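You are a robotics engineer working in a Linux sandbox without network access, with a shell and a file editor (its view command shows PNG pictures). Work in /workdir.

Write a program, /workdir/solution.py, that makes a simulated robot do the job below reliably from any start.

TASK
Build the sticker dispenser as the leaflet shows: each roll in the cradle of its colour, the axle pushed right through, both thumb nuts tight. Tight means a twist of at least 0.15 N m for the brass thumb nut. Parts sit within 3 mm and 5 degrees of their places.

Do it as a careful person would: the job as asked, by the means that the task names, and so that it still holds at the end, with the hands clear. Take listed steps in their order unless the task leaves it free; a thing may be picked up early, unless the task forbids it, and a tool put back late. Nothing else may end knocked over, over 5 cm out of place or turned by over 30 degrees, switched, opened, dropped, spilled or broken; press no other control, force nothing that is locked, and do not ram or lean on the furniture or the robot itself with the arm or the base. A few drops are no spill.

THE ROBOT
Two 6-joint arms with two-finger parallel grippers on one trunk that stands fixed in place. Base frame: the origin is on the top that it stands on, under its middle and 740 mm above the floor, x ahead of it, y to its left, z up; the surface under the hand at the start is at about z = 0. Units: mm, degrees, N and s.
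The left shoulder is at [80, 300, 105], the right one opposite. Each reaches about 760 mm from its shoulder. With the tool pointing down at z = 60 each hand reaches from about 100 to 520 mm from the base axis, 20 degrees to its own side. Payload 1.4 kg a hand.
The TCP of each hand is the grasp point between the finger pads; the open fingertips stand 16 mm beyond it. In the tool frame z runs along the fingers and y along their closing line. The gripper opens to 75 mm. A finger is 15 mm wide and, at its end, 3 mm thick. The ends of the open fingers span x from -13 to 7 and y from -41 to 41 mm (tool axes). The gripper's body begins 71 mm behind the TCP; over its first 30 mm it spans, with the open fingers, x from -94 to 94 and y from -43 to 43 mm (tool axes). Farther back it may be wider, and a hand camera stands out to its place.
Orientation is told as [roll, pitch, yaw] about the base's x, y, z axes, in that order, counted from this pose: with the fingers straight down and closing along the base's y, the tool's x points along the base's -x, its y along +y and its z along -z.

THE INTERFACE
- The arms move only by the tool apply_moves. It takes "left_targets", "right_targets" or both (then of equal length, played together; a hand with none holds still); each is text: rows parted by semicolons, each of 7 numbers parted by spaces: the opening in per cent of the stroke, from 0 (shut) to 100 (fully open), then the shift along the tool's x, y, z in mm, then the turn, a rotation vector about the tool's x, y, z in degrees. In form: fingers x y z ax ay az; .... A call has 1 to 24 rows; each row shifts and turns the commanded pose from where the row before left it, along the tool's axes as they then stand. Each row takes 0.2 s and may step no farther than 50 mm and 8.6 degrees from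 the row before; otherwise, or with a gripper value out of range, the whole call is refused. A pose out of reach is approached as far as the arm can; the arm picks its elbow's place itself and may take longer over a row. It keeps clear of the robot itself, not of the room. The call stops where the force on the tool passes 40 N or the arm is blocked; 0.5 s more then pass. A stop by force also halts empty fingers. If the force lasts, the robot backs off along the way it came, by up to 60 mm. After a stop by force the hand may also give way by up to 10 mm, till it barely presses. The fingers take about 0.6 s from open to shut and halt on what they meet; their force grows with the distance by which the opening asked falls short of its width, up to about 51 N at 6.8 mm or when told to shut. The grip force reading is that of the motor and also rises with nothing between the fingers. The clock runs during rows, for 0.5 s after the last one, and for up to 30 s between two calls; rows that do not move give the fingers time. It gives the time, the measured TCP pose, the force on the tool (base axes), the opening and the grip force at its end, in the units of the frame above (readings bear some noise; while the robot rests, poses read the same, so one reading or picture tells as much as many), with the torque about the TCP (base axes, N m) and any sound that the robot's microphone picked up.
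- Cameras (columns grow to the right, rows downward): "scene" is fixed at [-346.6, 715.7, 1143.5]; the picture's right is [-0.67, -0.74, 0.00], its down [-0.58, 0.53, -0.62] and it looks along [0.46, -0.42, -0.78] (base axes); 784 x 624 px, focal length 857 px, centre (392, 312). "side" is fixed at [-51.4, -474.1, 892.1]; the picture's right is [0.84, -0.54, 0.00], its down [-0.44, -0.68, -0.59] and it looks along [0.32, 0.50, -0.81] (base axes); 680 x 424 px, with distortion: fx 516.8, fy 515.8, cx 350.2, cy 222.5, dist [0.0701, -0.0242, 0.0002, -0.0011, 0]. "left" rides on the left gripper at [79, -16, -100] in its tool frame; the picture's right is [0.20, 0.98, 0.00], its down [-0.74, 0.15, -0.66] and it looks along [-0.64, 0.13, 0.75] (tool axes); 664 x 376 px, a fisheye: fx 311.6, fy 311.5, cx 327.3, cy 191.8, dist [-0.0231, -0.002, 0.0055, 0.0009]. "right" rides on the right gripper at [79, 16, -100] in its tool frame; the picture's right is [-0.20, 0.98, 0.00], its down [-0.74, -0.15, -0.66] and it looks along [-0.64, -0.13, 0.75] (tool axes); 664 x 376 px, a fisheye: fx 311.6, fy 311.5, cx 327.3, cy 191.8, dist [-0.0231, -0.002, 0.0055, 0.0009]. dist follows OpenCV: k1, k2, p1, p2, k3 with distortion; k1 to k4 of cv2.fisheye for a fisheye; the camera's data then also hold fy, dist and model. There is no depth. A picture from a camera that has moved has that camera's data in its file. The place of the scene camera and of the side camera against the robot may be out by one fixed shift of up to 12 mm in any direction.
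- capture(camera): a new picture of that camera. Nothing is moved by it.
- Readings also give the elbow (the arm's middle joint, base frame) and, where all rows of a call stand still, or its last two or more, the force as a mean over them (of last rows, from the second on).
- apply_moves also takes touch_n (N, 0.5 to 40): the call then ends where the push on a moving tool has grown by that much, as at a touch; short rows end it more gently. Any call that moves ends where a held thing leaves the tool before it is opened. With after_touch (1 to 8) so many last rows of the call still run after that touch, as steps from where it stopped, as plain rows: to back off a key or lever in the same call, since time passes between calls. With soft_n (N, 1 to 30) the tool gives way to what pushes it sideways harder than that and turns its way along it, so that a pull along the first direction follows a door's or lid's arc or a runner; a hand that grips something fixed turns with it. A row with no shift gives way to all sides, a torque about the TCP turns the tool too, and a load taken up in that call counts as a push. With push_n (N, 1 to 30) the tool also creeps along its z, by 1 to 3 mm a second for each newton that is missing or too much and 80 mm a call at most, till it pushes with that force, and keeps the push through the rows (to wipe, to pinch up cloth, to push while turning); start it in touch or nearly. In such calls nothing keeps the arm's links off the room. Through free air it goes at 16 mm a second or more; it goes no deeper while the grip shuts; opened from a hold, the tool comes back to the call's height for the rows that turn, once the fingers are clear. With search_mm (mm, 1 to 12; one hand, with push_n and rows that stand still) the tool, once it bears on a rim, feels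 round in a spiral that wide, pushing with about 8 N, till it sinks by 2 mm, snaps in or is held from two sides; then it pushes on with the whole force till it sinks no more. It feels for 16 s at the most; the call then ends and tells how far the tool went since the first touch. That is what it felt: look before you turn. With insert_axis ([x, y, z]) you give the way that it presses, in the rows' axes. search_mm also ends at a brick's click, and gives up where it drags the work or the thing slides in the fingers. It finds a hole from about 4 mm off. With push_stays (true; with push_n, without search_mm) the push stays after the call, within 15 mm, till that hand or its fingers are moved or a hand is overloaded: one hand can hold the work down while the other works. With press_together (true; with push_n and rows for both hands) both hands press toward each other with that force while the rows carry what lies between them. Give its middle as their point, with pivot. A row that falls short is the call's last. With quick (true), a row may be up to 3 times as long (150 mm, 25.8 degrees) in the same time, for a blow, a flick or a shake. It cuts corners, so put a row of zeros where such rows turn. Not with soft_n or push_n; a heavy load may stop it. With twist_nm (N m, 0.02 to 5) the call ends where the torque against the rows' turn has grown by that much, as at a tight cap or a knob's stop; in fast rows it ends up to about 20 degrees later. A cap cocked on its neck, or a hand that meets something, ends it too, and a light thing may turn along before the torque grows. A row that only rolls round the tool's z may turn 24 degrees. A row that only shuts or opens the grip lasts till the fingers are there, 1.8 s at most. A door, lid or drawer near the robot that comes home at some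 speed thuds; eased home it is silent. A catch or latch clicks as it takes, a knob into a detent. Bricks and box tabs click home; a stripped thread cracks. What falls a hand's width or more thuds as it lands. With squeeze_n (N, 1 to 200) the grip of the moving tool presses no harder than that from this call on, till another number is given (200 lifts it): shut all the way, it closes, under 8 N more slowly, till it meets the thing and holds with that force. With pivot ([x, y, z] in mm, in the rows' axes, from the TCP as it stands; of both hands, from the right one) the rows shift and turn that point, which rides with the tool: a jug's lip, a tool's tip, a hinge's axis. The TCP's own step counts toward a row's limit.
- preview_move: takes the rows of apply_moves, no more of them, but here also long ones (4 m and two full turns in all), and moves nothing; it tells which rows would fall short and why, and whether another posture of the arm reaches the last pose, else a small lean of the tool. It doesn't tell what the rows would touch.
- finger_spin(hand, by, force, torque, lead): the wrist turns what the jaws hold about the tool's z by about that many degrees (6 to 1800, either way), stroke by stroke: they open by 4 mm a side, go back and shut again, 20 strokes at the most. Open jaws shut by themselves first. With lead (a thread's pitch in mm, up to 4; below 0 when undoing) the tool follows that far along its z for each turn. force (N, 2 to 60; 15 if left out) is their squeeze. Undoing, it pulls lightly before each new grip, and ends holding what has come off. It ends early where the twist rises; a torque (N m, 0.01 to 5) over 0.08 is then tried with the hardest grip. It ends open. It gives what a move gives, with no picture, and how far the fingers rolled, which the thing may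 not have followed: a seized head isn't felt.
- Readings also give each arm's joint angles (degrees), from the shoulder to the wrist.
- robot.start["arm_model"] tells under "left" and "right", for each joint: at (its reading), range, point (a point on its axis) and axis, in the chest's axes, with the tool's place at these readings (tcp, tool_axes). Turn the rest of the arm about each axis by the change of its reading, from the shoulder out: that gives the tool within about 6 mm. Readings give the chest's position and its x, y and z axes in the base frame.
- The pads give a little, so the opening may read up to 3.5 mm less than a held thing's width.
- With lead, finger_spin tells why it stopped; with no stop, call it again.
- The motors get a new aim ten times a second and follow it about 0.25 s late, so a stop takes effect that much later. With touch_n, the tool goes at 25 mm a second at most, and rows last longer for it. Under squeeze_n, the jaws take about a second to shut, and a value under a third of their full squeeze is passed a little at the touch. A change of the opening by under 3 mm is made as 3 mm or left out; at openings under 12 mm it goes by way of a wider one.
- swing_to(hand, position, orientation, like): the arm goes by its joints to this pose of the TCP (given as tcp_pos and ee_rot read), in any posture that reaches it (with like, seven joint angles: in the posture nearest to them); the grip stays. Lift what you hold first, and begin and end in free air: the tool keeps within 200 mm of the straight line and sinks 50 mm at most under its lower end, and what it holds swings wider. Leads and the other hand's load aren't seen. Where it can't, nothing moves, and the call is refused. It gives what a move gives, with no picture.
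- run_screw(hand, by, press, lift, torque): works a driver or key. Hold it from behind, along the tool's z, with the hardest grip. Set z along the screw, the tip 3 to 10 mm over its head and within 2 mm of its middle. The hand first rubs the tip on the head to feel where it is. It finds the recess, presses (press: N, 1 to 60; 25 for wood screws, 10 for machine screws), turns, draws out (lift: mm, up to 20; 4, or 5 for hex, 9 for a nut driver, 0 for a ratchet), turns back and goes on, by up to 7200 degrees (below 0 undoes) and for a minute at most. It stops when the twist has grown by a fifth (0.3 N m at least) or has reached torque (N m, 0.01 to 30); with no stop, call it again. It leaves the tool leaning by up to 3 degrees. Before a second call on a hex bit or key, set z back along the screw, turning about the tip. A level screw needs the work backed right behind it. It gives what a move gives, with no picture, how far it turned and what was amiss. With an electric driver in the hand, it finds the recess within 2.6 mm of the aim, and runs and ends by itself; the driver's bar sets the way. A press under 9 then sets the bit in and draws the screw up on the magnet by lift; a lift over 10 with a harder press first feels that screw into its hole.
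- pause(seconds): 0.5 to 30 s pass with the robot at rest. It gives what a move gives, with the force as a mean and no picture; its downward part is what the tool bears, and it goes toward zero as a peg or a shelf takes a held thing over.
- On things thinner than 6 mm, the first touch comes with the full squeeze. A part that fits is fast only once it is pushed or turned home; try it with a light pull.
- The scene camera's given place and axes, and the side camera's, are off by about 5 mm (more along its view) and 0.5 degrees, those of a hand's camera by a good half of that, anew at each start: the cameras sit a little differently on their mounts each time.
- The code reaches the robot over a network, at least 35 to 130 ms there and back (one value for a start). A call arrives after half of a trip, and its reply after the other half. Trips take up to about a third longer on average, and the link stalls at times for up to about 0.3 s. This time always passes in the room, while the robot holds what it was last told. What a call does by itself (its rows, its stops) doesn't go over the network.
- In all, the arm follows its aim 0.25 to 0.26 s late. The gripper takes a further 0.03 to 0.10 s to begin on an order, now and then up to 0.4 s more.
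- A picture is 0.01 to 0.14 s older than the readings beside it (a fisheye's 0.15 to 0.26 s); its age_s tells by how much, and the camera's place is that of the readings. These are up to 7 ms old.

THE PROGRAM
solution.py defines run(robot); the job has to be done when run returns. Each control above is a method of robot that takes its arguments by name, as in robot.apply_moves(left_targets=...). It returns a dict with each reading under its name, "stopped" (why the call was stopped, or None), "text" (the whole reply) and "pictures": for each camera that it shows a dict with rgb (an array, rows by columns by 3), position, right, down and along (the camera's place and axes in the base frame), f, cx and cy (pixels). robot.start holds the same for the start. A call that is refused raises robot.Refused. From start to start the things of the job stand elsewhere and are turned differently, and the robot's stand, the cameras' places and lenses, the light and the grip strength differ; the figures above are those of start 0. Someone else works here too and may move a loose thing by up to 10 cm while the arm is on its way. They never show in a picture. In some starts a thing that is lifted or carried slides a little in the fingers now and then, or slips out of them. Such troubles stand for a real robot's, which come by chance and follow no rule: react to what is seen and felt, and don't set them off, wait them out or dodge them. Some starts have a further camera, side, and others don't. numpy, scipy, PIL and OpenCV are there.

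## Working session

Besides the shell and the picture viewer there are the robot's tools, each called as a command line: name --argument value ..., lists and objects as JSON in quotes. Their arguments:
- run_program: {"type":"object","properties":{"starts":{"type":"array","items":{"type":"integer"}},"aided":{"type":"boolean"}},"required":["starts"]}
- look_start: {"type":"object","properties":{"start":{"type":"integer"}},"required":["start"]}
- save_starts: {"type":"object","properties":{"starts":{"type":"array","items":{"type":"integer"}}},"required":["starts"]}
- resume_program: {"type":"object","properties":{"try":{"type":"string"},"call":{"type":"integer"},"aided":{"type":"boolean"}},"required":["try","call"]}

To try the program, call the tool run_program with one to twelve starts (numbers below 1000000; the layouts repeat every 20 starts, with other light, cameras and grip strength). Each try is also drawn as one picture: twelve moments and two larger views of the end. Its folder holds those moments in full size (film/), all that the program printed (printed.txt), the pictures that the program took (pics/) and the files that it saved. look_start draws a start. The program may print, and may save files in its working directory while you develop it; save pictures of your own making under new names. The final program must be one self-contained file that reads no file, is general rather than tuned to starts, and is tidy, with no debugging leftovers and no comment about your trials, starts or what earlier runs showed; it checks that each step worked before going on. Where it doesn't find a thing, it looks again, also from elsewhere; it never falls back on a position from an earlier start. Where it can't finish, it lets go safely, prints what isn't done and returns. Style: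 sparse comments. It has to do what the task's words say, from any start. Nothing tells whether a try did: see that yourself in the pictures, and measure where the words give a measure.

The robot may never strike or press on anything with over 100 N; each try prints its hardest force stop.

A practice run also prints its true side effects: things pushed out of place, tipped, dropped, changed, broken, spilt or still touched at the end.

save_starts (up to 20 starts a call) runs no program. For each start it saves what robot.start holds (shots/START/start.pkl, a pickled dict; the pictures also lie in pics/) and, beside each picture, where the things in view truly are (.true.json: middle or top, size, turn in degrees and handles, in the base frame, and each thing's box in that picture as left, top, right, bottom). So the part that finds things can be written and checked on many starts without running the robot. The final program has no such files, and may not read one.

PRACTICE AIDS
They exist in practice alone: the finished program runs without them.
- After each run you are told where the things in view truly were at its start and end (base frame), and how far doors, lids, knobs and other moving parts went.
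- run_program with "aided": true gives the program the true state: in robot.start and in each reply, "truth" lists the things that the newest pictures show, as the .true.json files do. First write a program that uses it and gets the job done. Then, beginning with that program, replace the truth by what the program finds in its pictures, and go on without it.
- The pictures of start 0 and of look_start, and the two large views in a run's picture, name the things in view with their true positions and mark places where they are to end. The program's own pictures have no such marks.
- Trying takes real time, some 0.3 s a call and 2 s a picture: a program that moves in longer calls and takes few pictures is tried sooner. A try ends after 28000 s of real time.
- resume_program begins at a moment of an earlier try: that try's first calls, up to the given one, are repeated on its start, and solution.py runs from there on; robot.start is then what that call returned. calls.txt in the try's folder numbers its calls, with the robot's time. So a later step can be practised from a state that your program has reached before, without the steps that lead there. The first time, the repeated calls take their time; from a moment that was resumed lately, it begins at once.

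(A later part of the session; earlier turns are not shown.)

```bash
cd /workdir && cat src/l_job.py
```

```text
# ---------------------------------------------------------------- the job

PLATE_PLAY, NUT_START, NUT_OPENING = 3.3, 5.3, 37
TIGHT, FIRM = 0.17, 0.26  # N m beyond the wrist's own friction


class Job(Workshop):
    def __init__(self, robot):
        super().__init__(robot)
        self.plates = [Plate(f'plate {k + 1}', RACK[k], pose((0, y, SLOT_FLOOR + 24))) for k, y in enumerate(SLOTS)]
        self.rolls = [Roll(f'{colour} roll', (40, -300, 40), pose((0, y, AXLE_LEVEL)), colour) for colour, y in reversed(CRADLES.items())]
        self.axle = Axle('axle', AXLE_REST, pose((0, 0.7, AXLE_LEVEL - 0.6)))
        self.bar = Bar('peel bar', BAR_REST, pose((STUDS[0, 0], 0, SHOULDER_TOP + 2.8)))
        self.nuts = [Nut(f'thumb nut {k + 1}', (-110, -300, 18), pose((*stud, SHOULDER_TOP + 11.6))) for k, stud in enumerate(STUDS[::-1])]
        self.parts = [*self.plates, *self.rolls, self.axle, self.bar, *self.nuts]

    def survey(self):
        left, right = self.arms
        stored = [*self.plates, self.axle, self.bar]
        for part in stored:
            self.record(part, pose(part.near))
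        self.park(right)
        self.orient(left, True)
        self.inspect(left, box((-80, 100), (176, 410), [62]), 260)
        self.park(left)
        views = [self.orient(right, False)]
        for x, y in ((70, -220), (70, -370), (-90, -300)):
            view = self.glance(box((x - 80, x, x + 80), (y - 80, y, y + 80), [40]), 260)
            views += [view] if view else []
        for part in self.rolls + self.nuts:
            merit, T = detect(part, views, self.obstacles(), part.near)
            if merit > 1.15 * SURE:
                self.record(part, T, views)
        for part in self.rolls + self.nuts:
            if part.T is None and self.find(part, views):
                self.record(part, part.T, views)

    def stations(self, part):
        """Free places where the part can be set down to be gripped anew."""
        if isinstance(part, Plate):
            places = [plate.goal for plate in self.plates] + [self.board @ pose(place) for place in RACK]
        elif isinstance(part, Roll):
            places = [roll.goal for roll in self.rolls] + [self.board @ pose((x, y, BOARD_TOP + 27.5)) for x, y in CHOCKS]
        elif isinstance(part, Nut):
            places = [pose((x, y, BOARD_TOP + 6)) for x, ys in ((-112, (-160, -80, 0, 80)), (40, (-180, -340)), (-55, (-255, -345))) for y in ys]
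            tipped = [pose((0, 0, z), turn(Z * yaw) @ turn(X * tilt)) for tilt, z in ((35, 5.2), (48, 6.2)) for yaw in range(0, 360, 90)]
            places += [T @ tip for T in places[4:] for tip in tipped] if part.T is not None and abs(part.T[2, 2]) < 0.8 else []
        elif part is self.axle:
            places = [self.board @ pose(AXLE_REST + y * Y) for y in (0, -30, 30)]
        else:
            places = [self.board @ pose(BAR_REST)]
        others = [other for other in self.parts if other is not part and other.T is not None]
        taken = Obstacles([(other.shape, other.T) for other in others])
        return [T for T in places if taken.clearance(act(T, part.skin)) > 2.5]

    def set_down(self, arm, goal):
        part = arm.part
        if isinstance(part, Plate):
            self.seat(arm, goal, (15, 15), (1.6, 0.8, 2.5), (0, 0, -24), along=Y)
        elif isinstance(part, Roll):
            self.seat(arm, goal, (46, 8), (2.0, 1.3, 3.0), along=X, seated=(3, 1.7, 5))
        elif part is self.axle:
            self.seat(arm, goal, (14, 12), (2.0, 4.0, 3.0), [(0, -60, 0), (0, 80, 0)], True, X, (3, 9, 4))
        else:
            self.seat(arm, goal, (12, 8), (2.0, 2.0, 3.0), along=X)
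        self.release(arm)
        if isinstance(part, Nut) and abs(goal[2, 2]) < 0.95:
            part.T = None

    # ------------------------------------------------------------ the axle

    def drawn_back(self, home, y):
        """The axle on its line with its tip at y."""
        return shifted(home, Y * (y - act(home, self.axle.tip)[1]))

    def thread_axle(self, arm, home):
        entry = self.drawn_back(home, SLOTS[0] - 9)
        self.travel(arm, arm.aim(up(entry, 15) @ inv(arm.hold)))
        for _ in range(3):
            shaft = act(self.see_held(arm), np.outer(range(-100, 121, 20), Y))
            watching = self.watch(arm, shaft * (1, 1, 0) + (AXLE_LEVEL + 3) * Z, X, [entry])
            self.see_held(arm, watching)
            self.bring(arm, entry, (1.0, 2.5, 1.0), [self.axle.tip, self.axle.mark], watching)
            self.park(self.other(arm))
            if self.push_axle(arm, home):
                return self.release(arm)
            self.withdraw(arm)
        raise Trouble('the axle does not go through the plates')

    def push_axle(self, arm, home):
        """Pushes the axle through plate after plate; where its tip stubs, it tries again a little to each side.

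        The axle drags the plates over in their slots, and goes back with them when they are righted, so it is pushed that much farther.
        """
        for y in SLOTS[SLOTS > act(arm.T @ arm.hold, self.axle.tip)[1] - 5]:
            for lean in ((0, 0, 0), (-0.7, 0, 0), (0.7, 0, 0), (0, 0, 0.7), (0, 0, -0.7)):
                there = self.drawn_back(home, y + 11) @ pose(self.axle.mark, turn(lean)) @ pose(-self.axle.mark) @ inv(arm.hold)
                arm.line(there, 4, rest=1)
                self.look(arm)
                if there[1, 3] - arm.T[1, 3] < 4.5:
                    break
                arm.line(self.drawn_back(home, y - 9) @ inv(arm.hold), 4)
            else:
                return False
        for _ in range(3):
            if (self.see_held(arm) - home)[1, 3] < PLATE_PLAY - 1:
                arm.line(shifted(home, PLATE_PLAY * Y) @ inv(arm.hold), 3, rest=1)
        return True

    def push_home(self, arm, home):
        if not self.push_axle(arm, home):
            raise Trouble('the axle does not go through the plates')
        self.release(arm)

    # ------------------------------------------------------------ the bar and the nuts

    def lay_bar(self, arm, goal):
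        self.seat(arm, goal, (18, 18), (0.7, 0.7, 2.5), [(0, -114, 0), (0, 114, 0)], True, X)
        self.release(arm)

    def start_nut(self, arm, goal):
        self.seat(arm, up(goal, NUT_START), (7, 7), (0.6, 0.6, 2), (0, 0, -6), along=X)
        self.release(arm)

    def stroke(self, nut):
        """The arm and the tool poses for the longest clockwise turn of the nut, with the nut at the origin."""
        tools = poses_of((0, 0, 14), [attitude(0, 0, -yaw) for yaw in np.arange(0, 550, 7.5)]) @ pose(1.5 * X)
        obstacles, ways = self.obstacles(without=nut), []
        for arm in self.arms:
            qs, spares = self.belief.readings(arm.side, pose(nut.goal[:3, 3]) @ tools)
            free = np.array([s > 4 and self.clearance(arm, q, obstacles, NUT_OPENING) > 2.5 for q, s in zip(qs, spares)])
            for first, count in itertools.product(range(48), (7, 13, 19, 25)):
                span = slice(first, first + count)
                if free[span].all():
                    ways.append((25 / count + stretch(qs[span]).mean() + facing(tools[first], nut.goal) / 4, arm, tools[span]))
        if not ways:
            raise Trouble(f'no hand can turn the {nut.name}')
        return min(ways, key=lambda way: way[0])[1:]

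    def see_nut(self, arm, nut):
        """Measures how high the nut stands on its stud."""
        view = self.look(arm)
        T = up(nut.goal, nut.T[2, 3] - nut.goal[2, 3])
        fit = align([view], nut.shape, T, (0.4, 0.4, 2, 0.2, 0.2, 0.2), None, (4, 3, 2, 2))
        if rating(nut, [view], fit) > LIKELY:
            self.record(nut, fit.T)
        elif not self.refit(nut, [view]) or not nut.started():
            nut.T = None
            raise Trouble(f'the {nut.name} is not on its stud')

    @staticmethod
    def strain(arm, poses, idle):
        """Turns the gripped nut step by step until it resists firmly or the pads slip; gives the highest twist."""
        most = 0
        for before, T in zip(poses, poses[1:]):
            for share in (0.5, 1) if most > 0.1 else (1,):
                arm.follow([arm.aim(moved(before, share * gap(before, T)))], rest=1)
                twist = arm.reply[arm.side + '_wrist_torque'][2] - idle
                most = max(most, twist)
                if most > FIRM or most > TIGHT and twist < most - 0.1 or arm.miss(T, (4, 4, 6), (0, 0, 0)) > 12:
                    return most
        return most

    def tighten(self, nut):
        """Runs the nut down stroke by stroke, then strains it until two grips in a row have found it tight."""
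        arm, tools = self.stroke(nut)
        self.park(self.other(arm))
        arm.opening, idle, twists, resists = NUT_OPENING, [0.14], [0, 0, 0], False
        self.travel(arm, arm.aim(up(pose(nut.T[:3, 3]) @ tools[0], 35)))
        for _ in range(10 + 400 // len(tools)):
            self.see_nut(arm, nut)
            poses = pose((*nut.goal[:2, 3], nut.T[2, 3])) @ tools
            arm.sync()
            arm.settle(poses[0], (1.3, 1.3, 1.2), tries=1)
            arm.set_opening(0, squeeze_n=200)
            if not 17 < arm.width < 24:
                raise Trouble(f'the fingers did not close on the {nut.name}')
            if resists:
                twists.append(self.strain(arm, poses, np.median(idle)))
                resists = twists[-1] > 0.12
            else:
                resists = arm.drive([arm.aim(T) for T in poses[1:]], twist_nm=0.15)
                twist = arm.reply[arm.side + '_wrist_torque'][2]
                resists, idle = resists or twist > 0.33, idle + [twist] * int(not resists)
            arm.set_opening(NUT_OPENING)
            nut.tight = min(twists[-2:]) > FIRM or min(twists[-3:]) > TIGHT
            if nut.tight:
                break
            reached = np.argmin([norm(gap(T, arm.T)[3:]) for T in poses])
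            arm.sync()
            arm.follow([arm.aim(T) for T in poses[reached::-1]], rest=1)
        arm.line(up(arm.T, 40))
        self.see_nut(arm, nut)
        if not nut.home():
            nut.tight = False
            raise Trouble(f'the {nut.name} is not tight on the bar')

    # ------------------------------------------------------------ the order of things

    def advance(self, part):
        """Takes the part one move nearer to its place."""
        put, ending, lift = self.set_down, {}, 25
        if part.pinches and (part.seated() or self.axle.threaded(self.axle.T)):
            return self.pinch(part)
        elif isinstance(part, Roll):
            ending = {'passing': lambda tools: [up(tools, 30), up(tools, 58)]}
        elif isinstance(part, Nut) and part.started():
            return self.tighten(part)
        elif isinstance(part, Nut):
            put, ending = self.start_nut, {'extra': lambda tools: facing(tools, part.goal) + 30 * (1 + tools[..., 2, 2])}
        elif part is self.bar:
            put = self.lay_bar
        elif part is self.axle and part.threaded(part.T):
            put, lift, ending = self.push_home, 0, {'passing': lambda tools: []}
        elif part is self.axle:
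            put, ending = self.thread_axle, {'passing': lambda tools: [shifted(tools, (0, y, z)) for y, z in ((-80, 0), (-160, 0), (-238, 0), (-232, 20))]}
        move = plan(self, part, part.goal, self.stations(part) if lift else [], **ending)
        try:
            self.pick(part, move, lift)
            (put if move.final else self.set_down)(move.arm, move.end if lift else part.nearest_twin(move.end, move.start))
        except Trouble:
            move.arm.shunned += [move.arm.aim(T @ move.grip.T) for T in (move.start, move.end)]
            raise

    def withdraw(self, arm):
        """Takes the held part straight out of whatever it is in."""
        arm.sync()
        now = arm.T @ arm.hold
        if arm.part is self.axle and self.axle.threaded(now):
            arm.line(self.drawn_back(self.axle.nearest_twin(self.axle.goal, now), SLOTS[0] - 16) @ inv(arm.hold), 5, rest=1)
        elif act(now, arm.part.skin)[:, 2].min() < CRUISE:
            arm.line(up(arm.T, CRUISE - act(now, arm.part.skin)[:, 2].min()))

    def put_aside(self, arm):
        self.withdraw(arm)
        self.see_held(arm)
        options = [self.leaving(arm, T) for T in self.stations(arm.part)]
        options = [(cost + norm(gap(T, arm.T)[:3]) / 300 + 3 * (arm.part.off(T, arm.part.goal)[0] < 1), T) for cost, T in options if T is not None]
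        if not options:
            raise Trouble(f'there is no place to put the {arm.part.name} aside')
        self.set_down(arm, min(options, key=lambda option: option[0])[1])

    def recover(self):
        """Frees both hands, an empty one first."""
        for arm in sorted(self.arms, key=lambda arm: bool(arm.part and arm.holding())):
            if arm.part and arm.holding():
                with contextlib.suppress(Trouble):
                    self.park(self.other(arm))
                self.put_aside(arm)
            if arm.part:
                arm.part.near, arm.part = (arm.T @ arm.hold)[:3, 3], None
            if arm.T[2, 3] < 110:
                arm.sync()
                arm.set_opening(arm.width + 14 if arm.opening == 0 else arm.opening)
                with contextlib.suppress(Trouble):
                    arm.line(back(arm.T, 45))

    def install(self, part):
        failures, failed = 0, False
        for arm in self.arms:
            arm.shunned = []
        for _ in range(14):
            try:
                if failed:
                    self.recover()
                failed = False
                if part.T is None and not self.find(part):
                    break
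                if part.home():
                    return
                self.advance(part)
            except Trouble as trouble:
                print(f'Trying again: {trouble}.')
                failures, failed = failures + 1, True
            if failures > 6:
                break
        raise Trouble(f'the {part.name} could not be put in its place')

    def review(self, parts):
        """Looks the row over from above. Plates and rolls that are on the axle cannot have left it."""
        views = [self.glance(box((-36, 0, 36), (y - 60, y, y + 60), [72]), 190, along=Z) for y in (-55, 55)]
        views = [view for view in views if view and view.located]
        for part in parts if views else ():
            locked = part.pinches and self.axle.threaded(self.axle.T)
            if not (self.gauge(part, views) or locked or self.refit(part, views)):
                part.T = None

    def put_right(self, parts):
        """Corrects one plate or the axle at a time, since they move together, and the rolls last."""
        for _ in range(10):
            self.review(parts)
            wrong = [part for part in parts if not part.home()]
            if not wrong:
                return
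            for part in wrong if isinstance(wrong[0], Roll) else wrong[:1]:
                self.install(part)

    def work(self):
        self.survey()
        row = [*self.plates, self.axle, *self.rolls]
        for stage, checked in ((self.plates, self.plates), (self.rolls, self.plates + self.rolls), ([self.axle], row), ([self.bar, *self.nuts], row)):
            for part in stage:
                self.install(part)
            self.put_right(checked)

    def let_go(self, arm):
        """Lowers a part that cannot be put aside until it nearly touches something, and opens the hand."""
        obstacles, drop = self.obstacles(arm), 0
        while drop < 300 and self.clearance(arm, arm.aim(up(arm.T, -drop - 2)), obstacles, arm.grip.loose, True) > 1:
            drop += 2
        arm.line(up(arm.T, -drop), rest=1)
        self.release(arm)

    def leave(self):
        """Ends with both hands empty and clear of the work."""
        with contextlib.suppress(Trouble):
            self.recover()
        for arm in self.arms:
            with contextlib.suppress(Trouble):
                if arm.part:
                    self.let_go(arm)
                self.park(arm)


def facing(tools, goal):
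    """The cost of a hand camera that looks away from the middle of the base."""
    return 1 - tools[..., :2, 0] @ unit(goal[:2, 3])


def run(robot):
    job = Job(robot)
    try:
        job.work()
    except Trouble as trouble:
        print(f'Stopped: {trouble}.')
    job.leave()
    left = [part.name for part in job.parts if not part.home()]
    print('Not done: ' + ', '.join(left) + '.' if left else 'The dispenser is built.')
```

run_program --starts '[57,58,59,60]'

```text
start 57: the program ran to its end; ended at 1233 s after 731 calls; force stops 0; side effects: none; picture: runs/022_start57/film.png
truly, at the start (base frame, mm): divider plate middle [390.0, 440.0, 36.0], turned 0.0 degrees; divider plate middle [390.0, 401.0, 36.0], turned 0.0 degrees; divider plate middle [390.0, 362.0, 36.0], turned 0.0 degrees; divider plate middle [390.0, 323.0, 36.0], turned 0.0 degrees; divider plate middle [390.0, 284.0, 36.0], turned 0.0 degrees; divider plate middle [390.0, 245.0, 36.0], turned 0.0 degrees; divider plate middle [390.0, 206.0, 36.0], turned 0.0 degrees; purple sticker roll middle [425.0, -270.0, 40.0], turned -90.0 degrees; yellow sticker roll middle [344.0, -147.0, 40.0], turned -100.0 degrees; green sticker roll middle [472.0, -331.0, 40.0], turned -160.0 degrees; blue sticker roll middle [483.0, -174.0, 40.0], turned -179.0 degrees; red sticker roll middle [250.0, -381.0, 40.0], turned 49.0 degrees; orange sticker roll middle [329.0, -297.0, 40.0], turned 45.0 degrees; steel axle middle [460.0, 30.0, 28.0], turned -90.0 degrees; peel bar middle [250.0, 325.0, 27.0], turned -90.0 degrees; brass thumb nut middle [230.0, -230.0, 18.0], turned -90.0 degrees
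truly, at the end (base frame, mm): divider plate middle [331.0, 127.0, 46.0], turned 2.0 degrees; divider plate middle [332.0, 94.0, 46.0], turned 2.0 degrees; divider plate middle [334.0, 61.0, 46.0], turned 2.0 degrees; divider plate middle [335.0, 28.0, 46.0], turned 2.0 degrees; divider plate middle [337.0, -5.0, 46.0], turned 2.0 degrees; divider plate middle [338.0, -38.0, 46.0], turned 2.0 degrees; divider plate middle [339.0, -71.0, 46.0], turned 2.0 degrees; purple sticker roll middle [331.0, 112.0, 58.0], turned -88.0 degrees; yellow sticker roll middle [333.0, 79.0, 58.0], turned -88.0 degrees; green sticker roll middle [334.0, 46.0, 58.0], turned -88.0 degrees; blue sticker roll middle [336.0, 14.0, 58.0], turned -88.0 degrees; red sticker roll middle [337.0, -20.0, 58.0], turned 92.0 degrees; orange sticker roll middle [338.0, -56.0, 58.0], turned 93.0 degrees; steel axle middle [335.0, 27.0, 57.0], turned -88.0 degrees; peel bar middle [273.0, 26.0, 41.0], turned 92.0 degrees; brass thumb nut middle [269.0, 139.0, 49.0], turned -54.0 degrees

start 58: the program ran to its end; ended at 1564 s after 855 calls; force stops 0; side effects: none; picture: runs/022_start58/film.png
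truly, at the start (base frame, mm): divider plate middle [390.0, 390.0, 36.0], turned 0.0 degrees; divider plate middle [390.0, 351.0, 36.0], turned 0.0 degrees; divider plate middle [390.0, 312.0, 36.0], turned 0.0 degrees; divider plate middle [390.0, 273.0, 36.0], turned 0.0 degrees; divider plate middle [390.0, 234.0, 36.0], turned 0.0 degrees; divider plate middle [390.0, 195.0, 36.0], turned 0.0 degrees; divider plate middle [390.0, 156.0, 36.0], turned 0.0 degrees; purple sticker roll middle [473.0, -319.0, 40.0], turned -149.0 degrees; yellow sticker roll middle [361.0, -240.0, 40.0], turned -14.0 degrees; green sticker roll middle [437.0, -379.0, 40.0], turned -57.0 degrees; blue sticker roll middle [426.0, -208.0, 40.0], turned -52.0 degrees; red sticker roll middle [257.0, -385.0, 40.0], turned -106.0 degrees; orange sticker roll middle [322.0, -349.0, 40.0], turned -177.0 degrees; steel axle middle [460.0, -20.0, 28.0], turned -90.0 degrees; peel bar middle [250.0, 275.0, 27.0], turned -90.0 degrees; brass thumb nut middle [230.0, -280.0, 18.0], turned -90.0 degrees
truly, at the end (base frame, mm): divider plate middle [330.0, 79.0, 46.0], turned 0.0 degrees; divider plate middle [329.0, 46.0, 46.0], turned 0.0 degrees; divider plate middle [329.0, 13.0, 46.0], turned 0.0 degrees; divider plate middle [329.0, -20.0, 46.0], turned 0.0 degrees; divider plate middle [329.0, -53.0, 46.0], turned 0.0 degrees; divider plate middle [329.0, -86.0, 46.0], turned 0.0 degrees; divider plate middle [328.0, -119.0, 46.0], turned -1.0 degrees; purple sticker roll middle [329.0, 64.0, 58.0], turned -90.0 degrees; yellow sticker roll middle [329.0, 31.0, 58.0], turned 90.0 degrees; green sticker roll middle [330.0, -4.0, 58.0], turned 89.0 degrees; blue sticker roll middle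 [330.0, -36.0, 58.0], turned 90.0 degrees; red sticker roll middle [329.0, -69.0, 58.0], turned -90.0 degrees; orange sticker roll middle [329.0, -103.0, 58.0], turned -90.0 degrees; steel axle middle [329.0, -21.0, 57.0], turned -90.0 degrees; peel bar middle [267.0, -18.0, 40.0], turned -90.0 degrees; brass thumb nut middle [268.0, 95.0, 49.0], turned -11.0 degrees

start 59: the program ran to its end; ended at 1547 s after 891 calls; force stops 0; side effects: none; picture: runs/022_start59/film.png
truly, at the start (base frame, mm): divider plate middle [390.0, 490.0, 36.0], turned 0.0 degrees; divider plate middle [390.0, 451.0, 36.0], turned 0.0 degrees; divider plate middle [390.0, 412.0, 36.0], turned 0.0 degrees; divider plate middle [390.0, 373.0, 36.0], turned 0.0 degrees; divider plate middle [390.0, 334.0, 36.0], turned 0.0 degrees; divider plate middle [390.0, 295.0, 36.0], turned 0.0 degrees; divider plate middle [390.0, 256.0, 36.0], turned 0.0 degrees; purple sticker roll middle [392.0, -254.0, 40.0], turned 119.0 degrees; yellow sticker roll middle [315.0, -99.0, 40.0], turned 166.0 degrees; green sticker roll middle [481.0, -313.0, 40.0], turned -45.0 degrees; blue sticker roll middle [465.0, -111.0, 40.0], turned -162.0 degrees; red sticker roll middle [301.0, -347.0, 40.0], turned 63.0 degrees; orange sticker roll middle [315.0, -220.0, 40.0], turned -90.0 degrees; steel axle middle [460.0, 80.0, 28.0], turned -90.0 degrees; peel bar middle [250.0, 375.0, 27.0], turned -90.0 degrees; brass thumb nut middle [230.0, -180.0, 18.0], turned -90.0 degrees
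truly, at the end (base frame, mm): divider plate middle [330.0, 180.0, 46.0], turned 0.0 degrees; divider plate middle [330.0, 147.0, 46.0], turned 0.0 degrees; divider plate middle [330.0, 113.0, 46.0], turned 0.0 degrees; divider plate middle [330.0, 81.0, 46.0], turned 0.0 degrees; divider plate middle [330.0, 47.0, 46.0], turned 0.0 degrees; divider plate middle [329.0, 15.0, 46.0], turned 0.0 degrees; divider plate middle [329.0, -18.0, 46.0], turned 0.0 degrees; purple sticker roll middle [331.0, 165.0, 58.0], turned -90.0 degrees; yellow sticker roll middle [330.0, 129.0, 58.0], turned 88.0 degrees; green sticker roll middle [329.0, 98.0, 58.0], turned 90.0 degrees; blue sticker roll middle [331.0, 64.0, 58.0], turned -90.0 degrees; red sticker roll middle [330.0, 32.0, 58.0], turned 90.0 degrees; orange sticker roll middle [330.0, 0.0, 58.0], turned -90.0 degrees; steel axle middle [329.0, 80.0, 57.0], turned -90.0 degrees; peel bar middle [268.0, 82.0, 40.0], turned 90.0 degrees; brass thumb nut middle [268.0, -33.0, 49.0], turned -104.0 degrees

start 60: the program ran to its end; ended at 1088 s after 665 calls; force stops 0; side effects: none; picture: runs/022_start60/film.png
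truly, at the start (base frame, mm): divider plate middle [340.0, 490.0, 36.0], turned 0.0 degrees; divider plate middle [340.0, 451.0, 36.0], turned 0.0 degrees; divider plate middle [340.0, 412.0, 36.0], turned 0.0 degrees; divider plate middle [340.0, 373.0, 36.0], turned 0.0 degrees; divider plate middle [340.0, 334.0, 36.0], turned 0.0 degrees; divider plate middle [340.0, 295.0, 36.0], turned 0.0 degrees; divider plate middle [340.0, 256.0, 36.0], turned 0.0 degrees; purple sticker roll middle [425.0, -251.0, 40.0], turned 125.0 degrees; yellow sticker roll middle [265.0, -135.0, 40.0], turned -90.0 degrees; green sticker roll middle [404.0, -335.0, 40.0], turned -107.0 degrees; blue sticker roll middle [373.0, -80.0, 40.0], turned -58.0 degrees; red sticker roll middle [215.0, -297.0, 40.0], turned 93.0 degrees; orange sticker roll middle [203.0, -204.0, 40.0], turned 23.0 degrees; steel axle middle [410.0, 80.0, 28.0], turned -90.0 degrees; peel bar middle [200.0, 375.0, 27.0], turned -90.0 degrees; brass thumb nut middle [147.0, -176.0, 18.0], turned -84.0 degrees
truly, at the end (base frame, mm): divider plate middle [280.0, 179.0, 46.0], turned 0.0 degrees; divider plate middle [280.0, 146.0, 46.0], turned 0.0 degrees; divider plate middle [280.0, 113.0, 46.0], turned 0.0 degrees; divider plate middle [280.0, 80.0, 46.0], turned 0.0 degrees; divider plate middle [279.0, 47.0, 46.0], turned 0.0 degrees; divider plate middle [279.0, 14.0, 46.0], turned 0.0 degrees; divider plate middle [279.0, -19.0, 46.0], turned 0.0 degrees; purple sticker roll middle [279.0, 164.0, 58.0], turned -90.0 degrees; yellow sticker roll middle [280.0, 130.0, 58.0], turned -90.0 degrees; green sticker roll middle [279.0, 98.0, 58.0], turned -90.0 degrees; blue sticker roll middle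 [279.0, 64.0, 58.0], turned 90.0 degrees; red sticker roll middle [279.0, 32.0, 58.0], turned -90.0 degrees; orange sticker roll middle [281.0, -1.0, 58.0], turned 90.0 degrees; steel axle middle [279.0, 78.0, 57.0], turned -90.0 degrees; peel bar middle [218.0, 81.0, 41.0], turned 90.0 degrees; brass thumb nut middle [218.0, 194.0, 49.0], turned 153.0 degrees
```

```bash
cd /workdir; for s in 57 58 59 60; do echo == $s; grep -E "Trying again|Stopped|built|Not done|PINCH|^END|BASE SLID|STRAIN" runs/022_start$s/printed.txt | cut -c1-200; done; cat src/z_dev.py
```

```text
== 57
PINCH plate 1
PINCH plate 5
PINCH orange roll
STRAIN left z 49.3 idle 0.10 most 0.32 turned 12
STRAIN left z 49.4 idle 0.10 most 0.34 turned 12
  BASE SLID (array([-11.03,  -4.62,   0.  ,   0.  ,   0.  ,   5.75]),)
Trying again: the thumb nut 2 is not on its stud.
Trying again: the thumb nut 2 does not come away.
Trying again: the thumb nut 2 does not come away.
Trying again: the thumb nut 2 does not come away.
Trying again: the thumb nut 2 has moved.
Trying again: the thumb nut 2 has moved.
Trying again: the thumb nut 2 has moved.
Stopped: the thumb nut 2 could not be put in its place.
Not done: thumb nut 2.
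END 1232
== 58
Trying again: the green roll slipped out.
Trying again: the red roll slipped out.
PINCH plate 1
PINCH plate 6
PINCH orange roll
STRAIN left z 49.3 idle 0.14 most 0.38 turned 9
STRAIN left z 49.3 idle 0.14 most 0.31 turned 5
STRAIN right z 50.3 idle 0.12 most 0.31 turned 34
STRAIN right z 50.2 idle 0.12 most 0.28 turned 5
The dispenser is built.
END 1564
== 59
PINCH plate 1
PINCH plate 3
PINCH plate 4
PINCH plate 6
PINCH plate 7
PINCH orange roll
STRAIN left z 49.1 idle 0.10 most 0.26 turned 21
STRAIN left z 49.1 idle 0.10 most 0.36 turned 4
STRAIN left z 49.1 idle 0.10 most 0.37 turned 4
STRAIN left z 49.8 idle 0.11 most 0.29 turned 9
STRAIN left z 49.8 idle 0.11 most 0.35 turned 5
PINCH green roll
PINCH blue roll
PINCH plate 1
The dispenser is built.
END 1547
== 60
PINCH plate 1
STRAIN left z 49.1 idle 0.09 most 0.28 turned 27
STRAIN left z 49.3 idle 0.09 most 0.20 turned 13
STRAIN left z 49.2 idle 0.09 most 0.31 turned 5
Trying again: the right arm halted: stopped in row 1 (right hand): the held thing left the tool; the commanded pose is now the measured one.
Trying again: the thumb nut 2 is not where it was.
Trying again: no hand can bring the thumb nut 2 to its place.
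Trying again: no hand can bring the thumb nut 2 to its place.
Trying again: no hand can bring the thumb nut 2 to its place.
Trying again: no hand can bring the thumb nut 2 to its place.
Trying again: no hand can bring the thumb nut 2 to its place.
Stopped: the thumb nut 2 could not be put in its place.
Not done: thumb nut 2.
END 1088


# ---- dev instrumentation (not in the final file)
import pickle, time, traceback, sys
np.set_printoptions(precision=2, suppress=True, linewidth=200)
LOG, CALLS = [], []
STATE = dict(n=0, job=None)
def _t():
    j = STATE['job']
    return max(a.reply['time_s'] for a in j.arms) if j else 0
def _items(job, view):
    return [(p.name, type(p).__name__, T) for p in job.parts for shape, T, m in view.blockers if shape is p.shape]
def wrap(cls, name, after):
    f = getattr(cls, name)
    def g(self, *a, **k):
        r = f(self, *a, **k)
        after(self, r, *a, **k)
        return r
    setattr(cls, name, g)
def _snap(job, v, arm):
    STATE['job'] = job; STATE['n'] += 1; v.n = STATE['n']; v.T0 = v.tool; job.last = v
    v.rec = dict(n=v.n, side=arm.side, rgb=v.raw, lens=v.lens, T=v.T, tool=v.tool, width=arm.width, q=arm.q, items=_items(job, v), fits=[], t=_t(), mount=arm.mount,
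                 partner=(job.other(arm).T, job.other(arm).width), balance=v.balance)
    v.rec['call'] = job.robot.n
    if not LOG and BOOT: v.rec.update(boot=STATE['boot'], arms=BOOT['arms'])
    LOG.append(v.rec)
_vi = View.__init__
def _vinit(self, picture):
    _vi(self, picture); self.raw = picture['rgb']
View.__init__ = _vinit
wrap(Scene, 'snap', _snap)
def _loc(job, f, v, arm, guess=None):
    v.rec.update(board=job.board, T=v.T, tool=v.tool, items=_items(job, v), mount=arm.mount, balance=v.balance)
    print(f'[{_t():.0f}] pic {v.n} {arm.side} kit {f.share:.2f}/{f.count:.0f}', gap(v.T0, v.tool), '' if v.located else 'NOT LOCATED')
wrap(Scene, 'localise', _loc)
wrap(Belief, 'unsettle', lambda b, r, *a: print('  BASE SLID', a))
wrap(Belief, 'loosen', lambda b, r, *a: print('  LOOSEN', a))
wrap(Scene, 'calibrate_camera', lambda j, f, arm, v: print('  mount', arm.side, f'{f.share:.2f}', arm.mount[:3, 3]))
_align = align
def align(views, shape, *a, **k):
    STATE['fit'] = _align(views, shape, *a, **k); return STATE['fit']
_fh = Job.fit_held
def _held(job, arm, views):
    p = arm.part; h0 = arm.hold; T = _fh(job, arm, views)
    f = _align(views, p.shape, T, (.05,) * 6, None, (2,))
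    for v in views: v.rec['fits'].append((p.name, type(p).__name__, T))
    print(f'  held {p.name} {f.share:.2f}/{f.count:.0f} v{len(views)}', 'sure' if arm.sure else 'UNSURE', 'at', gap(p.nearest_twin(p.goal, T), T).round(1), 'hold', arm.hold[:3, 3].round(1), 'chg', gap(h0, arm.hold)[[0, 2, 4]].round(1))
    return T
Job.fit_held = _held
def _refit(job, ok, p, views, *a, **k):
    f = STATE['fit']
    for v in views: v.rec['fits'].append((p.name, type(p).__name__, p.T if ok else f.T))
    print(f'  refit {p.name} {"ok" if ok else "FAILED"} {rating(p, views, f, True):.2f} n{f.count:.0f}', *((p.T[:3, 3].round(1), 'off %.1f mm %.1f deg' % p.off(p.T, p.goal)) if ok else ()))
wrap(Job, 'refit', _refit)
_detect = detect
def detect(p, views, *a):
    t = time.process_time(); m, T = _detect(p, views, *a)
    print(f'  detect {p.name} {m:.2f}', [v.n for v in views], *((T[:3, 3].round(1), 'y', T[:3, 1], 'z', T[:3, 2]) if T is not None else ()), f'{time.process_time() - t:.0f}s')
    return m, T
_gauge = Job.gauge
def _g(job, p, views):
    ok = _gauge(job, p, views); f = _align(views, p.shape, p.T if ok else p.goal, (.05,) * 6, None, (2,))
    for v in views: v.rec['fits'].append((p.name, type(p).__name__, f.T))
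    print(f'  gauge {p.name} {"ok" if ok else "FAILED"} {f.share:.2f}/{f.count:.0f}', gap(p.goal, f.T).round(1)); return ok
Job.gauge = _g
_pinch = Job.pinch
def _p(job, p):
    print('PINCH', p.name); _pinch(job, p)
Job.pinch = _p
wrap(Arm, 'preview', lambda a, t, qs: 'short' in t and print('    preview', a.side, len(qs), t[:160].replace('\n', ' ')))
wrap(Job, 'study', lambda j, ok, p, T, *a: print('  study', p.name, ok, p.T[:3, 3] if ok else ''))
wrap(Job, 'watch', lambda j, ok, *a: print('  watch', ok))
_note = Arm.note
def _n(self, reply):
    _note(self, reply)
    heard = [l for l in reply.get('text', '').split('\n') if l and not l.startswith(('left_', 'right_', 'chest', 'time_s', 'left joints allow', 'right joints allow', 'stops so far', 'head pan'))]
    if reply.get('stopped') or heard: print('    REPLY', reply.get('stopped'), heard)
    if hasattr(self, 'command'): CALLS.append(dict(side=self.side, t=reply['time_s'], cmd=joints(self.side, self.command), q=self.q, gap=gap(self.command, self.reading), droop=self.droop.copy(), heading=self.heading.copy(), part=self.part and self.part.name, F=reply[self.side + '_contact_force'], ja=reply[self.side + '_joint angles'], by=sys._getframe(3).f_code.co_name))
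Arm.note = _n
_shake = Arm.shake
def _sh(self, T, *a, **k):
    b = gap(T, self.T); r = _shake(self, T, *a, **k); print('    shake', b.round(1), '->', gap(T, self.T).round(1)); return r
Arm.shake = _sh
wrap(Arm, 'line', lambda s, r, T, *a, **k: print('    line err', gap(T, s.T).round(1), 'F', s.reply[s.side + '_contact_force']))
wrap(Arm, 'set_opening', lambda s, r, w, **k: print('    opening', w, '->', s.width, s.reply[s.side + '_grasp_force']))
wrap(Scene, 'travel', lambda j, r, arm, q, *a, **k: print(f'  [{arm.reply["time_s"]:.0f}] travel', arm.side, q.round(0), 'err', gap(j.belief.frames(arm.side, q)[-1], arm.T).round(1)))
_plan = plan
def plan(scene, part, *a, **k):
    t = time.process_time(); m = _plan(scene, part, *a, **k)
    print('PLAN', part.name, m.arm.side, f'cost {m.cost:.1f}', 'final' if m.final else f'via {m.end[:3, 3]}', 'w', m.grip.width, 'z', (m.start @ m.grip.T)[:3, 2], (m.end @ m.grip.T)[:3, 2], f'{time.process_time() - t:.1f}s')
    return m
_run = run
SKIP = ()
_install = Job.install
def _inst(self, part):
    if not any(k in part.name for k in SKIP): _install(self, part)
Job.install = _inst
_review = Job.review
def _rev(self, parts):
    _review(self, parts); print('REVIEW wrong:', [p.name for p in parts if not p.home()]); truth(self, 'review')
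Job.review = _rev
_strain = Job.strain
def _st(arm, poses, idle):
    r = _strain(arm, poses, idle); print('STRAIN', arm.side, f'z {poses[0][2, 3] - 14:.1f} idle {idle:.2f} most {r:.2f} turned {norm(gap(poses[0], arm.T)[3:]):.0f}'); return r
Job.strain = staticmethod(_st)
wrap(Arm, 'drive', lambda s, r, qs, **k: k.get('twist_nm') and print('WIND', s.side, r, f'z {s.T[2, 3] - 14:.1f}', s.reply[s.side + '_wrist_torque'][2]))
BOOT, CALL0, experiment = None, 0, None
class Proxy:
    def __init__(self, robot): self._r, self.n, self.start, self.Refused = robot, CALL0, dict(robot.start), robot.Refused
    def __getattr__(self, name):
        f = getattr(self._r, name)
        def g(**k):
            self.n += 1
            return f(**k)
        return g
def truth(job, label=''):
    if not job.robot.start.get('truth'): return
    r = job.robot.capture(camera='scene')
    things = sorted(r['truth'], key=lambda t: t['centre'][1])
    o = (inv(job.belief.base()) @ job.board)[:2, 3]
    o = [min(v, key=lambda a: abs(a - c)) for v, c in zip(((280, 330), range(-70, 181, 50)), o)]
    print('TRUTH', label, o)
    for kind, unit_ in (('plate', 0), ('roll', 16.5), ('axle', 0)):
        print('   ', kind, *[f"{t['centre'][0] - o[0]:.0f},{(t['centre'][1] - o[1] - unit_ + 16.5) % 33 - 16.5:.1f},{t['centre'][2]:.0f}/{t.get('tilt')}" for t in things if kind in t['name']], sep='  ')
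_survey = Job.survey
def _sv(self):
    if not BOOT: return _survey(self)
    b = self.belief; b.kit, b.x, b.P, self.board = BOOT['kit'], BOOT['x'], BOOT['P'], BOOT['board']
    STATE['job'] = self; STATE['boot'] = (b.kit, b.x.copy(), b.P.copy())
    for arm in self.arms:
        arm.mount, arm.balance = BOOT['arms'][arm.side]['mount'], BOOT['arms'][arm.side]['balance']
    for p in self.parts:
        if p.name in BOOT['parts']: self.record(p, BOOT['parts'][p.name])
    if experiment:
        experiment(self); raise Trouble('experiment over')
Job.survey = _sv
def run(robot):
    t = time.time()
    robot = Proxy(robot)
    if BOOT:
        robot.start['pictures'] = {s: {**a['lens'], 'rgb': np.zeros((376, 664, 3), 'u1')} for s, a in BOOT['arms'].items()}
    try:
        _run(robot)
        print('END', f'{_t():.0f}')
    except Exception:
        traceback.print_exc(file=sys.stdout)
    finally:
        j = STATE['job']
        if j: print('kit', inv(j.belief.base())[:3, 3])
        print(f'real {time.time() - t:.0f}s cpu {time.process_time():.0f}s pics {STATE["n"]}')
        for r in LOG: r['rgb'] = cv2.imencode('.png', r['rgb'])[1]
        pickle.dump(LOG, open('log.pkl', 'wb')); pickle.dump(CALLS, open('calls.pkl', 'wb'))
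        print(' ' * 3000)
```

View /workdir/runs/022_start57/film.png

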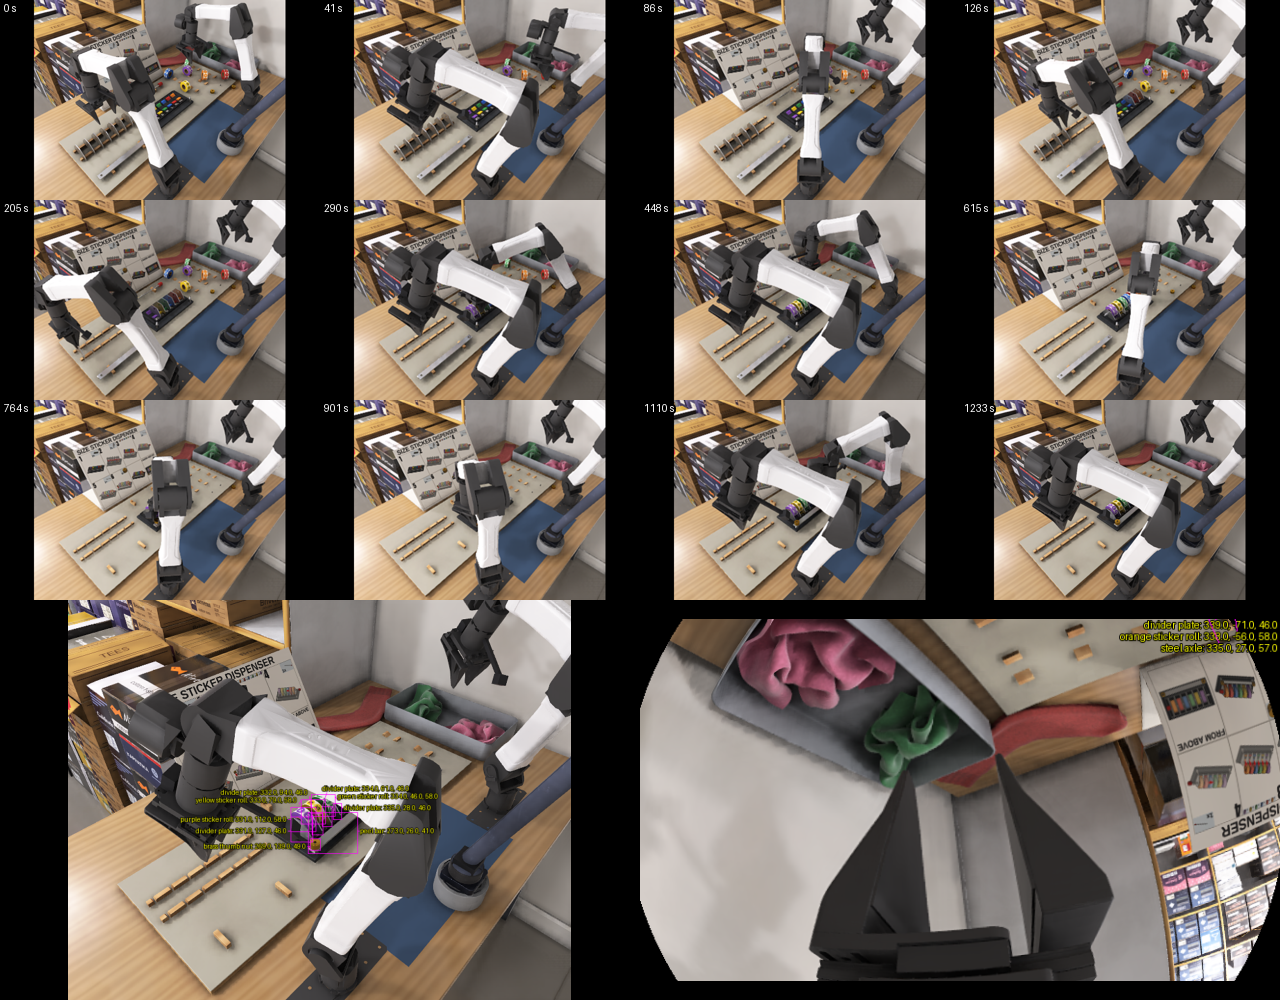

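```bash
cd /workdir && n=$(grep -n "PLAN thumb nut 2" runs/022_start57/printed.txt | head -1 | cut -d: -f1); tail -n +$n runs/022_start57/printed.txt | cut -c1-190 | head -150
```

```text
PLAN thumb nut 2 right cost 4.3 final w 22 z [ 0.01 -0.01 -1.  ] [ 0.  0. -1.] 0.8s
  [1044] travel left [ 20. -20.  95.  80.   0.   0.] err [-0.1  0.5 -0.2  0.2 -0.3 -0.1]
  [1048] travel right [-15. -23. 137.  67.   0.  32.] err [-0.7  0.3 -0.2  0.3 -0.4  0.3]
[1048] pic 155 right kit 0.65/228 [-0.03  0.03  0.02  0.    0.07  0.03] 
  refit thumb nut 2 ok 0.78 n72 [-154.5 -385.8    6.3] off 290.3 mm 0.5 deg
    line err [-1.2  1.5 -0.   0.4  0.7  0.5] F [0.1, -0.1, 3.6]
    opening 0 -> 20.8 20.8
    line err [ 0.7  0.  -0.5 -0.1 -0.3  0.2] F [-0.7, -0.4, -5.2]
  [1059] travel right [47. 17. 94. 71.  1. 15.] err [-1.  -0.9  0.7  0.3  0.1  0. ]
[1059] pic 156 right kit 0.82/353 [ 0.19 -0.21 -0.16 -0.11 -0.   -0.04] 
  held thumb nut 2 0.81/40 v1 sure at [-0.8 -1.  25.7  0.3  0.1 -0. ] hold [-1.  -0.1 14.4] chg [-0.  -0.8 -0.1]
    line err [-0.8 -0.6  1.1  0.2  0.1 -0.1] F [-0.4, -1.8, 1.5]
    shake [-0.8 -0.6  1.1  0.2  0.1 -0.1] -> [-0.7 -0.4 -0.2  0.1  0.2 -0.1]
    shake [-0.7 -0.4 -0.2  0.1  0.2 -0.1] -> [ 0.8 -0.2  0.3  0.  -0.1 -0. ]
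    shake [ 0.8 -0.2  0.3  0.  -0.1 -0. ] -> [ 0.6  0.1 -0.5 -0.   0.  -0. ]
[1069] pic 157 right kit 0.73/268 [ 0.02  0.89 -0.04  0.07 -0.04  0.11] 
  held thumb nut 2 0.79/39 v1 sure at [ 0.5  0.9 12.   0.1 -0.   0. ] hold [-0.8 -0.1 14.2] chg [ 0.2 -0.2 -0.1]
    shake [ 0.4  0.8 -0.2  0.1 -0.1  0.1] -> [ 0.7  0.1 -0.4 -0.   0.  -0.1]
    shake [ 0.7  0.1 -0.4 -0.   0.  -0.1] -> [ 0.6  0.5  0.2  0.  -0.  -0.1]
    shake [ 0.6  0.5  0.2  0.  -0.  -0.1] -> [ 0.7  0.3  1.1  0.1 -0.1  0. ]
[1078] pic 158 right kit 0.86/314 [-0.62 -0.1  -0.42 -0.12  0.13  0.05] 
  held thumb nut 2 0.78/37 v1 sure at [ 0.1  0.2 13.   0.1 -0.1  0. ] hold [-0.8 -0.  14.2] chg [-0.  -0.  -0.1]
    line err [ 0.2 -0.4  4.1  0.2 -0.1 -0. ] F [-0.9, -0.5, 3.2]
[1081] pic 159 right kit 0.80/254 [-0.44  0.5   0.24  0.02  0.01  0.12] 
  held thumb nut 2 0.74/36 v1 sure at [-0.3  0.1  6.   0.3 -0.2  0. ] hold [-0.7  0.  14.3] chg [ 0.1  0.1 -0.1]
    opening 30 -> 29.6 0.1
    line err [-0.5 -0.4 -2.4 -0.  -0.1 -0. ] F [-0.1, 0.5, -2.1]
[1085] pic 160 right kit 0.70/356 [ 0.24  0.35 -0.37  0.01 -0.02  0.02] 
  refit thumb nut 2 ok 0.80 n73 [ -62.3 -113.9   55.5] off 6.1 mm 0.6 deg
  [1088] travel right [52. 12. 96. 73.  1. 55.] err [-1.3  0.4 -1.  -0.2  0.2 -0.1]
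[1088] pic 161 right kit 0.52/192 [-0.07 -0.18 -0.12 -0.07  0.08  0.04] 
    line err [-1.2  0.6 -1.5 -0.3  0.2  0.1] F [2.7, 2.2, 2.7]
    shake [-1.2  0.6 -1.5 -0.3  0.2  0.1] -> [-1.4 -0.  -1.1 -0.1  0.1  0.1]
    opening 0 -> 20.4 57.1
WIND right False z 54.0 0.13
    opening 37 -> 36.3 0.0
  BASE SLID (array([-11.03,  -4.62,   0.  ,   0.  ,   0.  ,   5.75]),)
[1110] pic 162 right kit 0.53/106 [  0.83 -10.82   0.22   0.02  -0.01   5.79] 
[1110] pic 162 right kit 0.53/106 [  0.83 -10.82   0.22   0.02  -0.01   5.79] 
  refit thumb nut 2 FAILED 0.16 n21
Trying again: the thumb nut 2 is not on its stud.
    opening 37 -> 36.3 0.1
    line err [-0.3  1.   0.1 -0.2  0.   0.1] F [0.1, 0.1, -2.4]
[1120] pic 163 right kit 0.46/196 [-0.8   0.88  0.18  0.06 -0.02  0.31] 
[1124] pic 164 right kit 0.43/251 [0. 0. 0. 0. 0. 0.] NOT LOCATED
  study thumb nut 2 True [ -62.18 -124.95   54.29]
PLAN thumb nut 2 right cost 0.0 final w 22 z [-0.03 -0.02 -1.  ] [ 0.  0. -1.] 0.1s
  [1131] travel right [44. 18. 88. 76.  2. -4.] err [ 0.5 -0.5 -1.8 -0.5  0.2 -0. ]
[1131] pic 165 right kit 0.72/486 [-0.23  0.73 -0.31 -0.1  -0.08  0.09] 
  refit thumb nut 2 ok 0.73 n68 [ -61.6 -124.    54.6] off 11.3 mm 1.8 deg
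    line err [ 0.  -0.3 -1.4 -0.5  0.1  0.1] F [3.1, 4.3, 0.7]
    line err [ 0.2 -1.5  1.  -0.1 -0.3 -0. ] F [0.8, 1.8, 1.5]
    opening 0 -> 20.5 21.9
    line err [  1.8   0.5 -16.3  -0.3   0.3  -0.2] F [-3.3, -2.4, -13.3]
    line err [ 1.1  1.2  3.2  0.4 -0.3 -0.3] F [4.6, 3.2, 4.2]
    opening 34 -> 33.7 0.0
    line err [ 1.3  0.1 -1.2 -0.1  0.1 -0.2] F [-0.6, 0.1, -2.9]
[1143] pic 166 right kit 0.59/517 [-0.15  0.62 -0.46  0.03 -0.01  0.  ] 
  refit thumb nut 2 ok 0.71 n66 [ -62.1 -124.6   56.6] off 12.8 mm 1.3 deg
Trying again: the thumb nut 2 does not come away.
    opening 34 -> 33.7 0.1
    line err [ 1.1 -0.6 -0.2 -0.   0.   0.2] F [-7.1, -5.3, -4.4]
PLAN thumb nut 2 right cost 0.4 final w 22 z [-0.02  0.   -1.  ] [ 0.  0. -1.] 0.1s
  [1151] travel right [ 39.  14.  93.  75.   2. -44.] err [0.1 0.5 0.3 0.  0.1 0.2]
[1151] pic 167 right kit 0.73/345 [-0.82  0.2  -0.25 -0.07  0.09  0.11] 
  refit thumb nut 2 ok 0.69 n63 [ -62.1 -123.6   56.3] off 11.8 mm 1.0 deg
    line err [ 0.  -0.4 -0.1  0.1  0.  -0. ] F [0.5, 0.5, 2.0]
    opening 0 -> 19.8 20.7
    line err [  3.5  -0.5 -15.6  -0.9  -0.7  -0.3] F [-4.3, -3.7, -14.7]
    line err [ 4.1 -1.  -0.9 -0.3 -1.6 -0.3] F [5.1, 4.3, 1.3]
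    opening 34 -> 33.8 0.1
    line err [ 0.2 -1.4 -1.3 -0.3  0.3 -0. ] F [-0.8, -0.4, -2.1]
[1162] pic 168 right kit 0.62/390 [ 0.59  0.04 -0.3   0.05 -0.06 -0.05] 
  refit thumb nut 2 ok 0.68 n62 [ -56.6 -125.3   55.3] off 13.9 mm 0.6 deg
Trying again: the thumb nut 2 does not come away.
    opening 34 -> 33.8 0.0
    line err [ 0.  -1.3 -0.9 -0.   0.   0.1] F [-6.6, -3.0, -5.1]
PLAN thumb nut 2 right cost 1.4 final w 22 z [ 0.01 -0.   -1.  ] [ 0.  0. -1.] 0.1s
  [1170] travel right [ 37.   9.  99.  73.   1. -72.] err [-1.5  0.8 -0.6 -0.   0.3  0.2]
[1170] pic 169 right kit 0.76/272 [-1.04  0.49  0.51  0.01  0.05  0.14] 
  refit thumb nut 2 ok 0.69 n63 [ -56.6 -125.    55.2] off 13.5 mm 0.8 deg
    line err [-0.   0.1 -0.1  0.2  0.  -0.3] F [2.6, 2.9, 1.5]
    line err [-0.8 -1.  -0.3 -0.2  0.  -0.3] F [-0.2, 0.3, 1.4]
    opening 0 -> 20.9 21.5
    line err [  4.2  -1.8 -14.4  -1.2  -0.7  -0.5] F [-1.0, 0.1, -12.5]
    line err [ 5.5 -2.1  5.3 -0.4 -1.3 -0.4] F [3.8, 3.9, 4.0]
    opening 34 -> 33.5 0.1
    line err [ 0.3 -1.8 -0.6 -0.1  0.1  0.1] F [0.8, -0.7, -2.2]
[1183] pic 170 right kit 0.69/352 [ 0.41 -0.54 -0.31 -0.05 -0.   -0.06] 
  refit thumb nut 2 ok 0.41 n41 [ -52.9 -125.5   60.3] off 18.2 mm 2.1 deg
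Trying again: the thumb nut 2 does not come away.
    opening 34 -> 33.5 0.1
    line err [ 0.6 -0.2 -0.4  0.2 -0.2  0. ] F [-2.2, -2.6, -2.9]
PLAN thumb nut 2 left cost 1.4 final w 22 z [ 0.03 -0.01 -1.  ] [ 0.  0. -1.] 0.1s
  [1192] travel right [-20. -20.  95.  80.   0.   0.] err [-0.4 -0.4  0.6 -0.2  0.   0.1]
  [1200] travel left [ -67.   34.   62.   81.    2. -108.] err [-1.2  0.9  2.7  0.1  0.1  0.1]
[1200] pic 171 left kit 0.93/246 [ 1.38  0.11  0.48 -0.22 -0.09 -0.01] 
  refit thumb nut 2 ok 0.48 n47 [ -48.3 -126.5   59.8] off 21.3 mm 2.2 deg
Trying again: the thumb nut 2 has moved.
PLAN thumb nut 2 right cost 1.8 final w 22 z [ 0.04 -0.01 -1.  ] [ 0.  0. -1.] 0.1s
  [1208] travel left [ 20. -20.  95.  80.   0.   0.] err [ 0.8  0.6  0.   0.1 -0.1 -0.2]
  [1214] travel right [53.  9. 98. 73. -1. 77.] err [ 0.8 -0.2 -0.6 -0.   0.1 -0.1]
  LOOSEN ('right', 0.016)
  LOOSEN ('right', 0.064)
  LOOSEN ('right', 0.256)
[1214] pic 172 right kit 0.59/247 [-1.3  -1.97 -0.31 -0.   -0.4  -0.07] 
  refit thumb nut 2 ok 0.45 n45 [ -50.2 -131.2   59.5] off 23.1 mm 2.5 deg
Trying again: the thumb nut 2 has moved.
PLAN thumb nut 2 left cost 2.1 final w 22 z [ 0.04 -0.18 -0.98] [ 0.15  0.09 -0.98] 0.1s
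  [1221] travel right [-20. -20.  95.  80.   0.   0.] err [-0.4  0.2  1.   0.3 -0.5 -0. ]
  [1227] travel left [-63.  39.  54.  76.  -4. -37.] err [-0.5 -0.6  1.6 -0.3 -0.  -0.1]
[1227] pic 173 left kit 0.75/265 [ 1.17  0.61  0.24  0.07 -0.14  0.12] 
  refit thumb nut 2 ok 0.70 n66 [ -51.2 -124.8   58.6] off 17.8 mm 2.3 deg
Trying again: the thumb nut 2 has moved.
Stopped: the thumb nut 2 could not be put in its place.
  [1232] travel left [ 20. -20.  95.  80.   0.   0.] err [ 0.  -0.3  0.1  0.3  0.   0. ]
Not done: thumb nut 2.
END 1232
kit [340.51  33.95   0.  ]
real 1681s cpu 96s pics 173
                                                                                                                                                                                              
```

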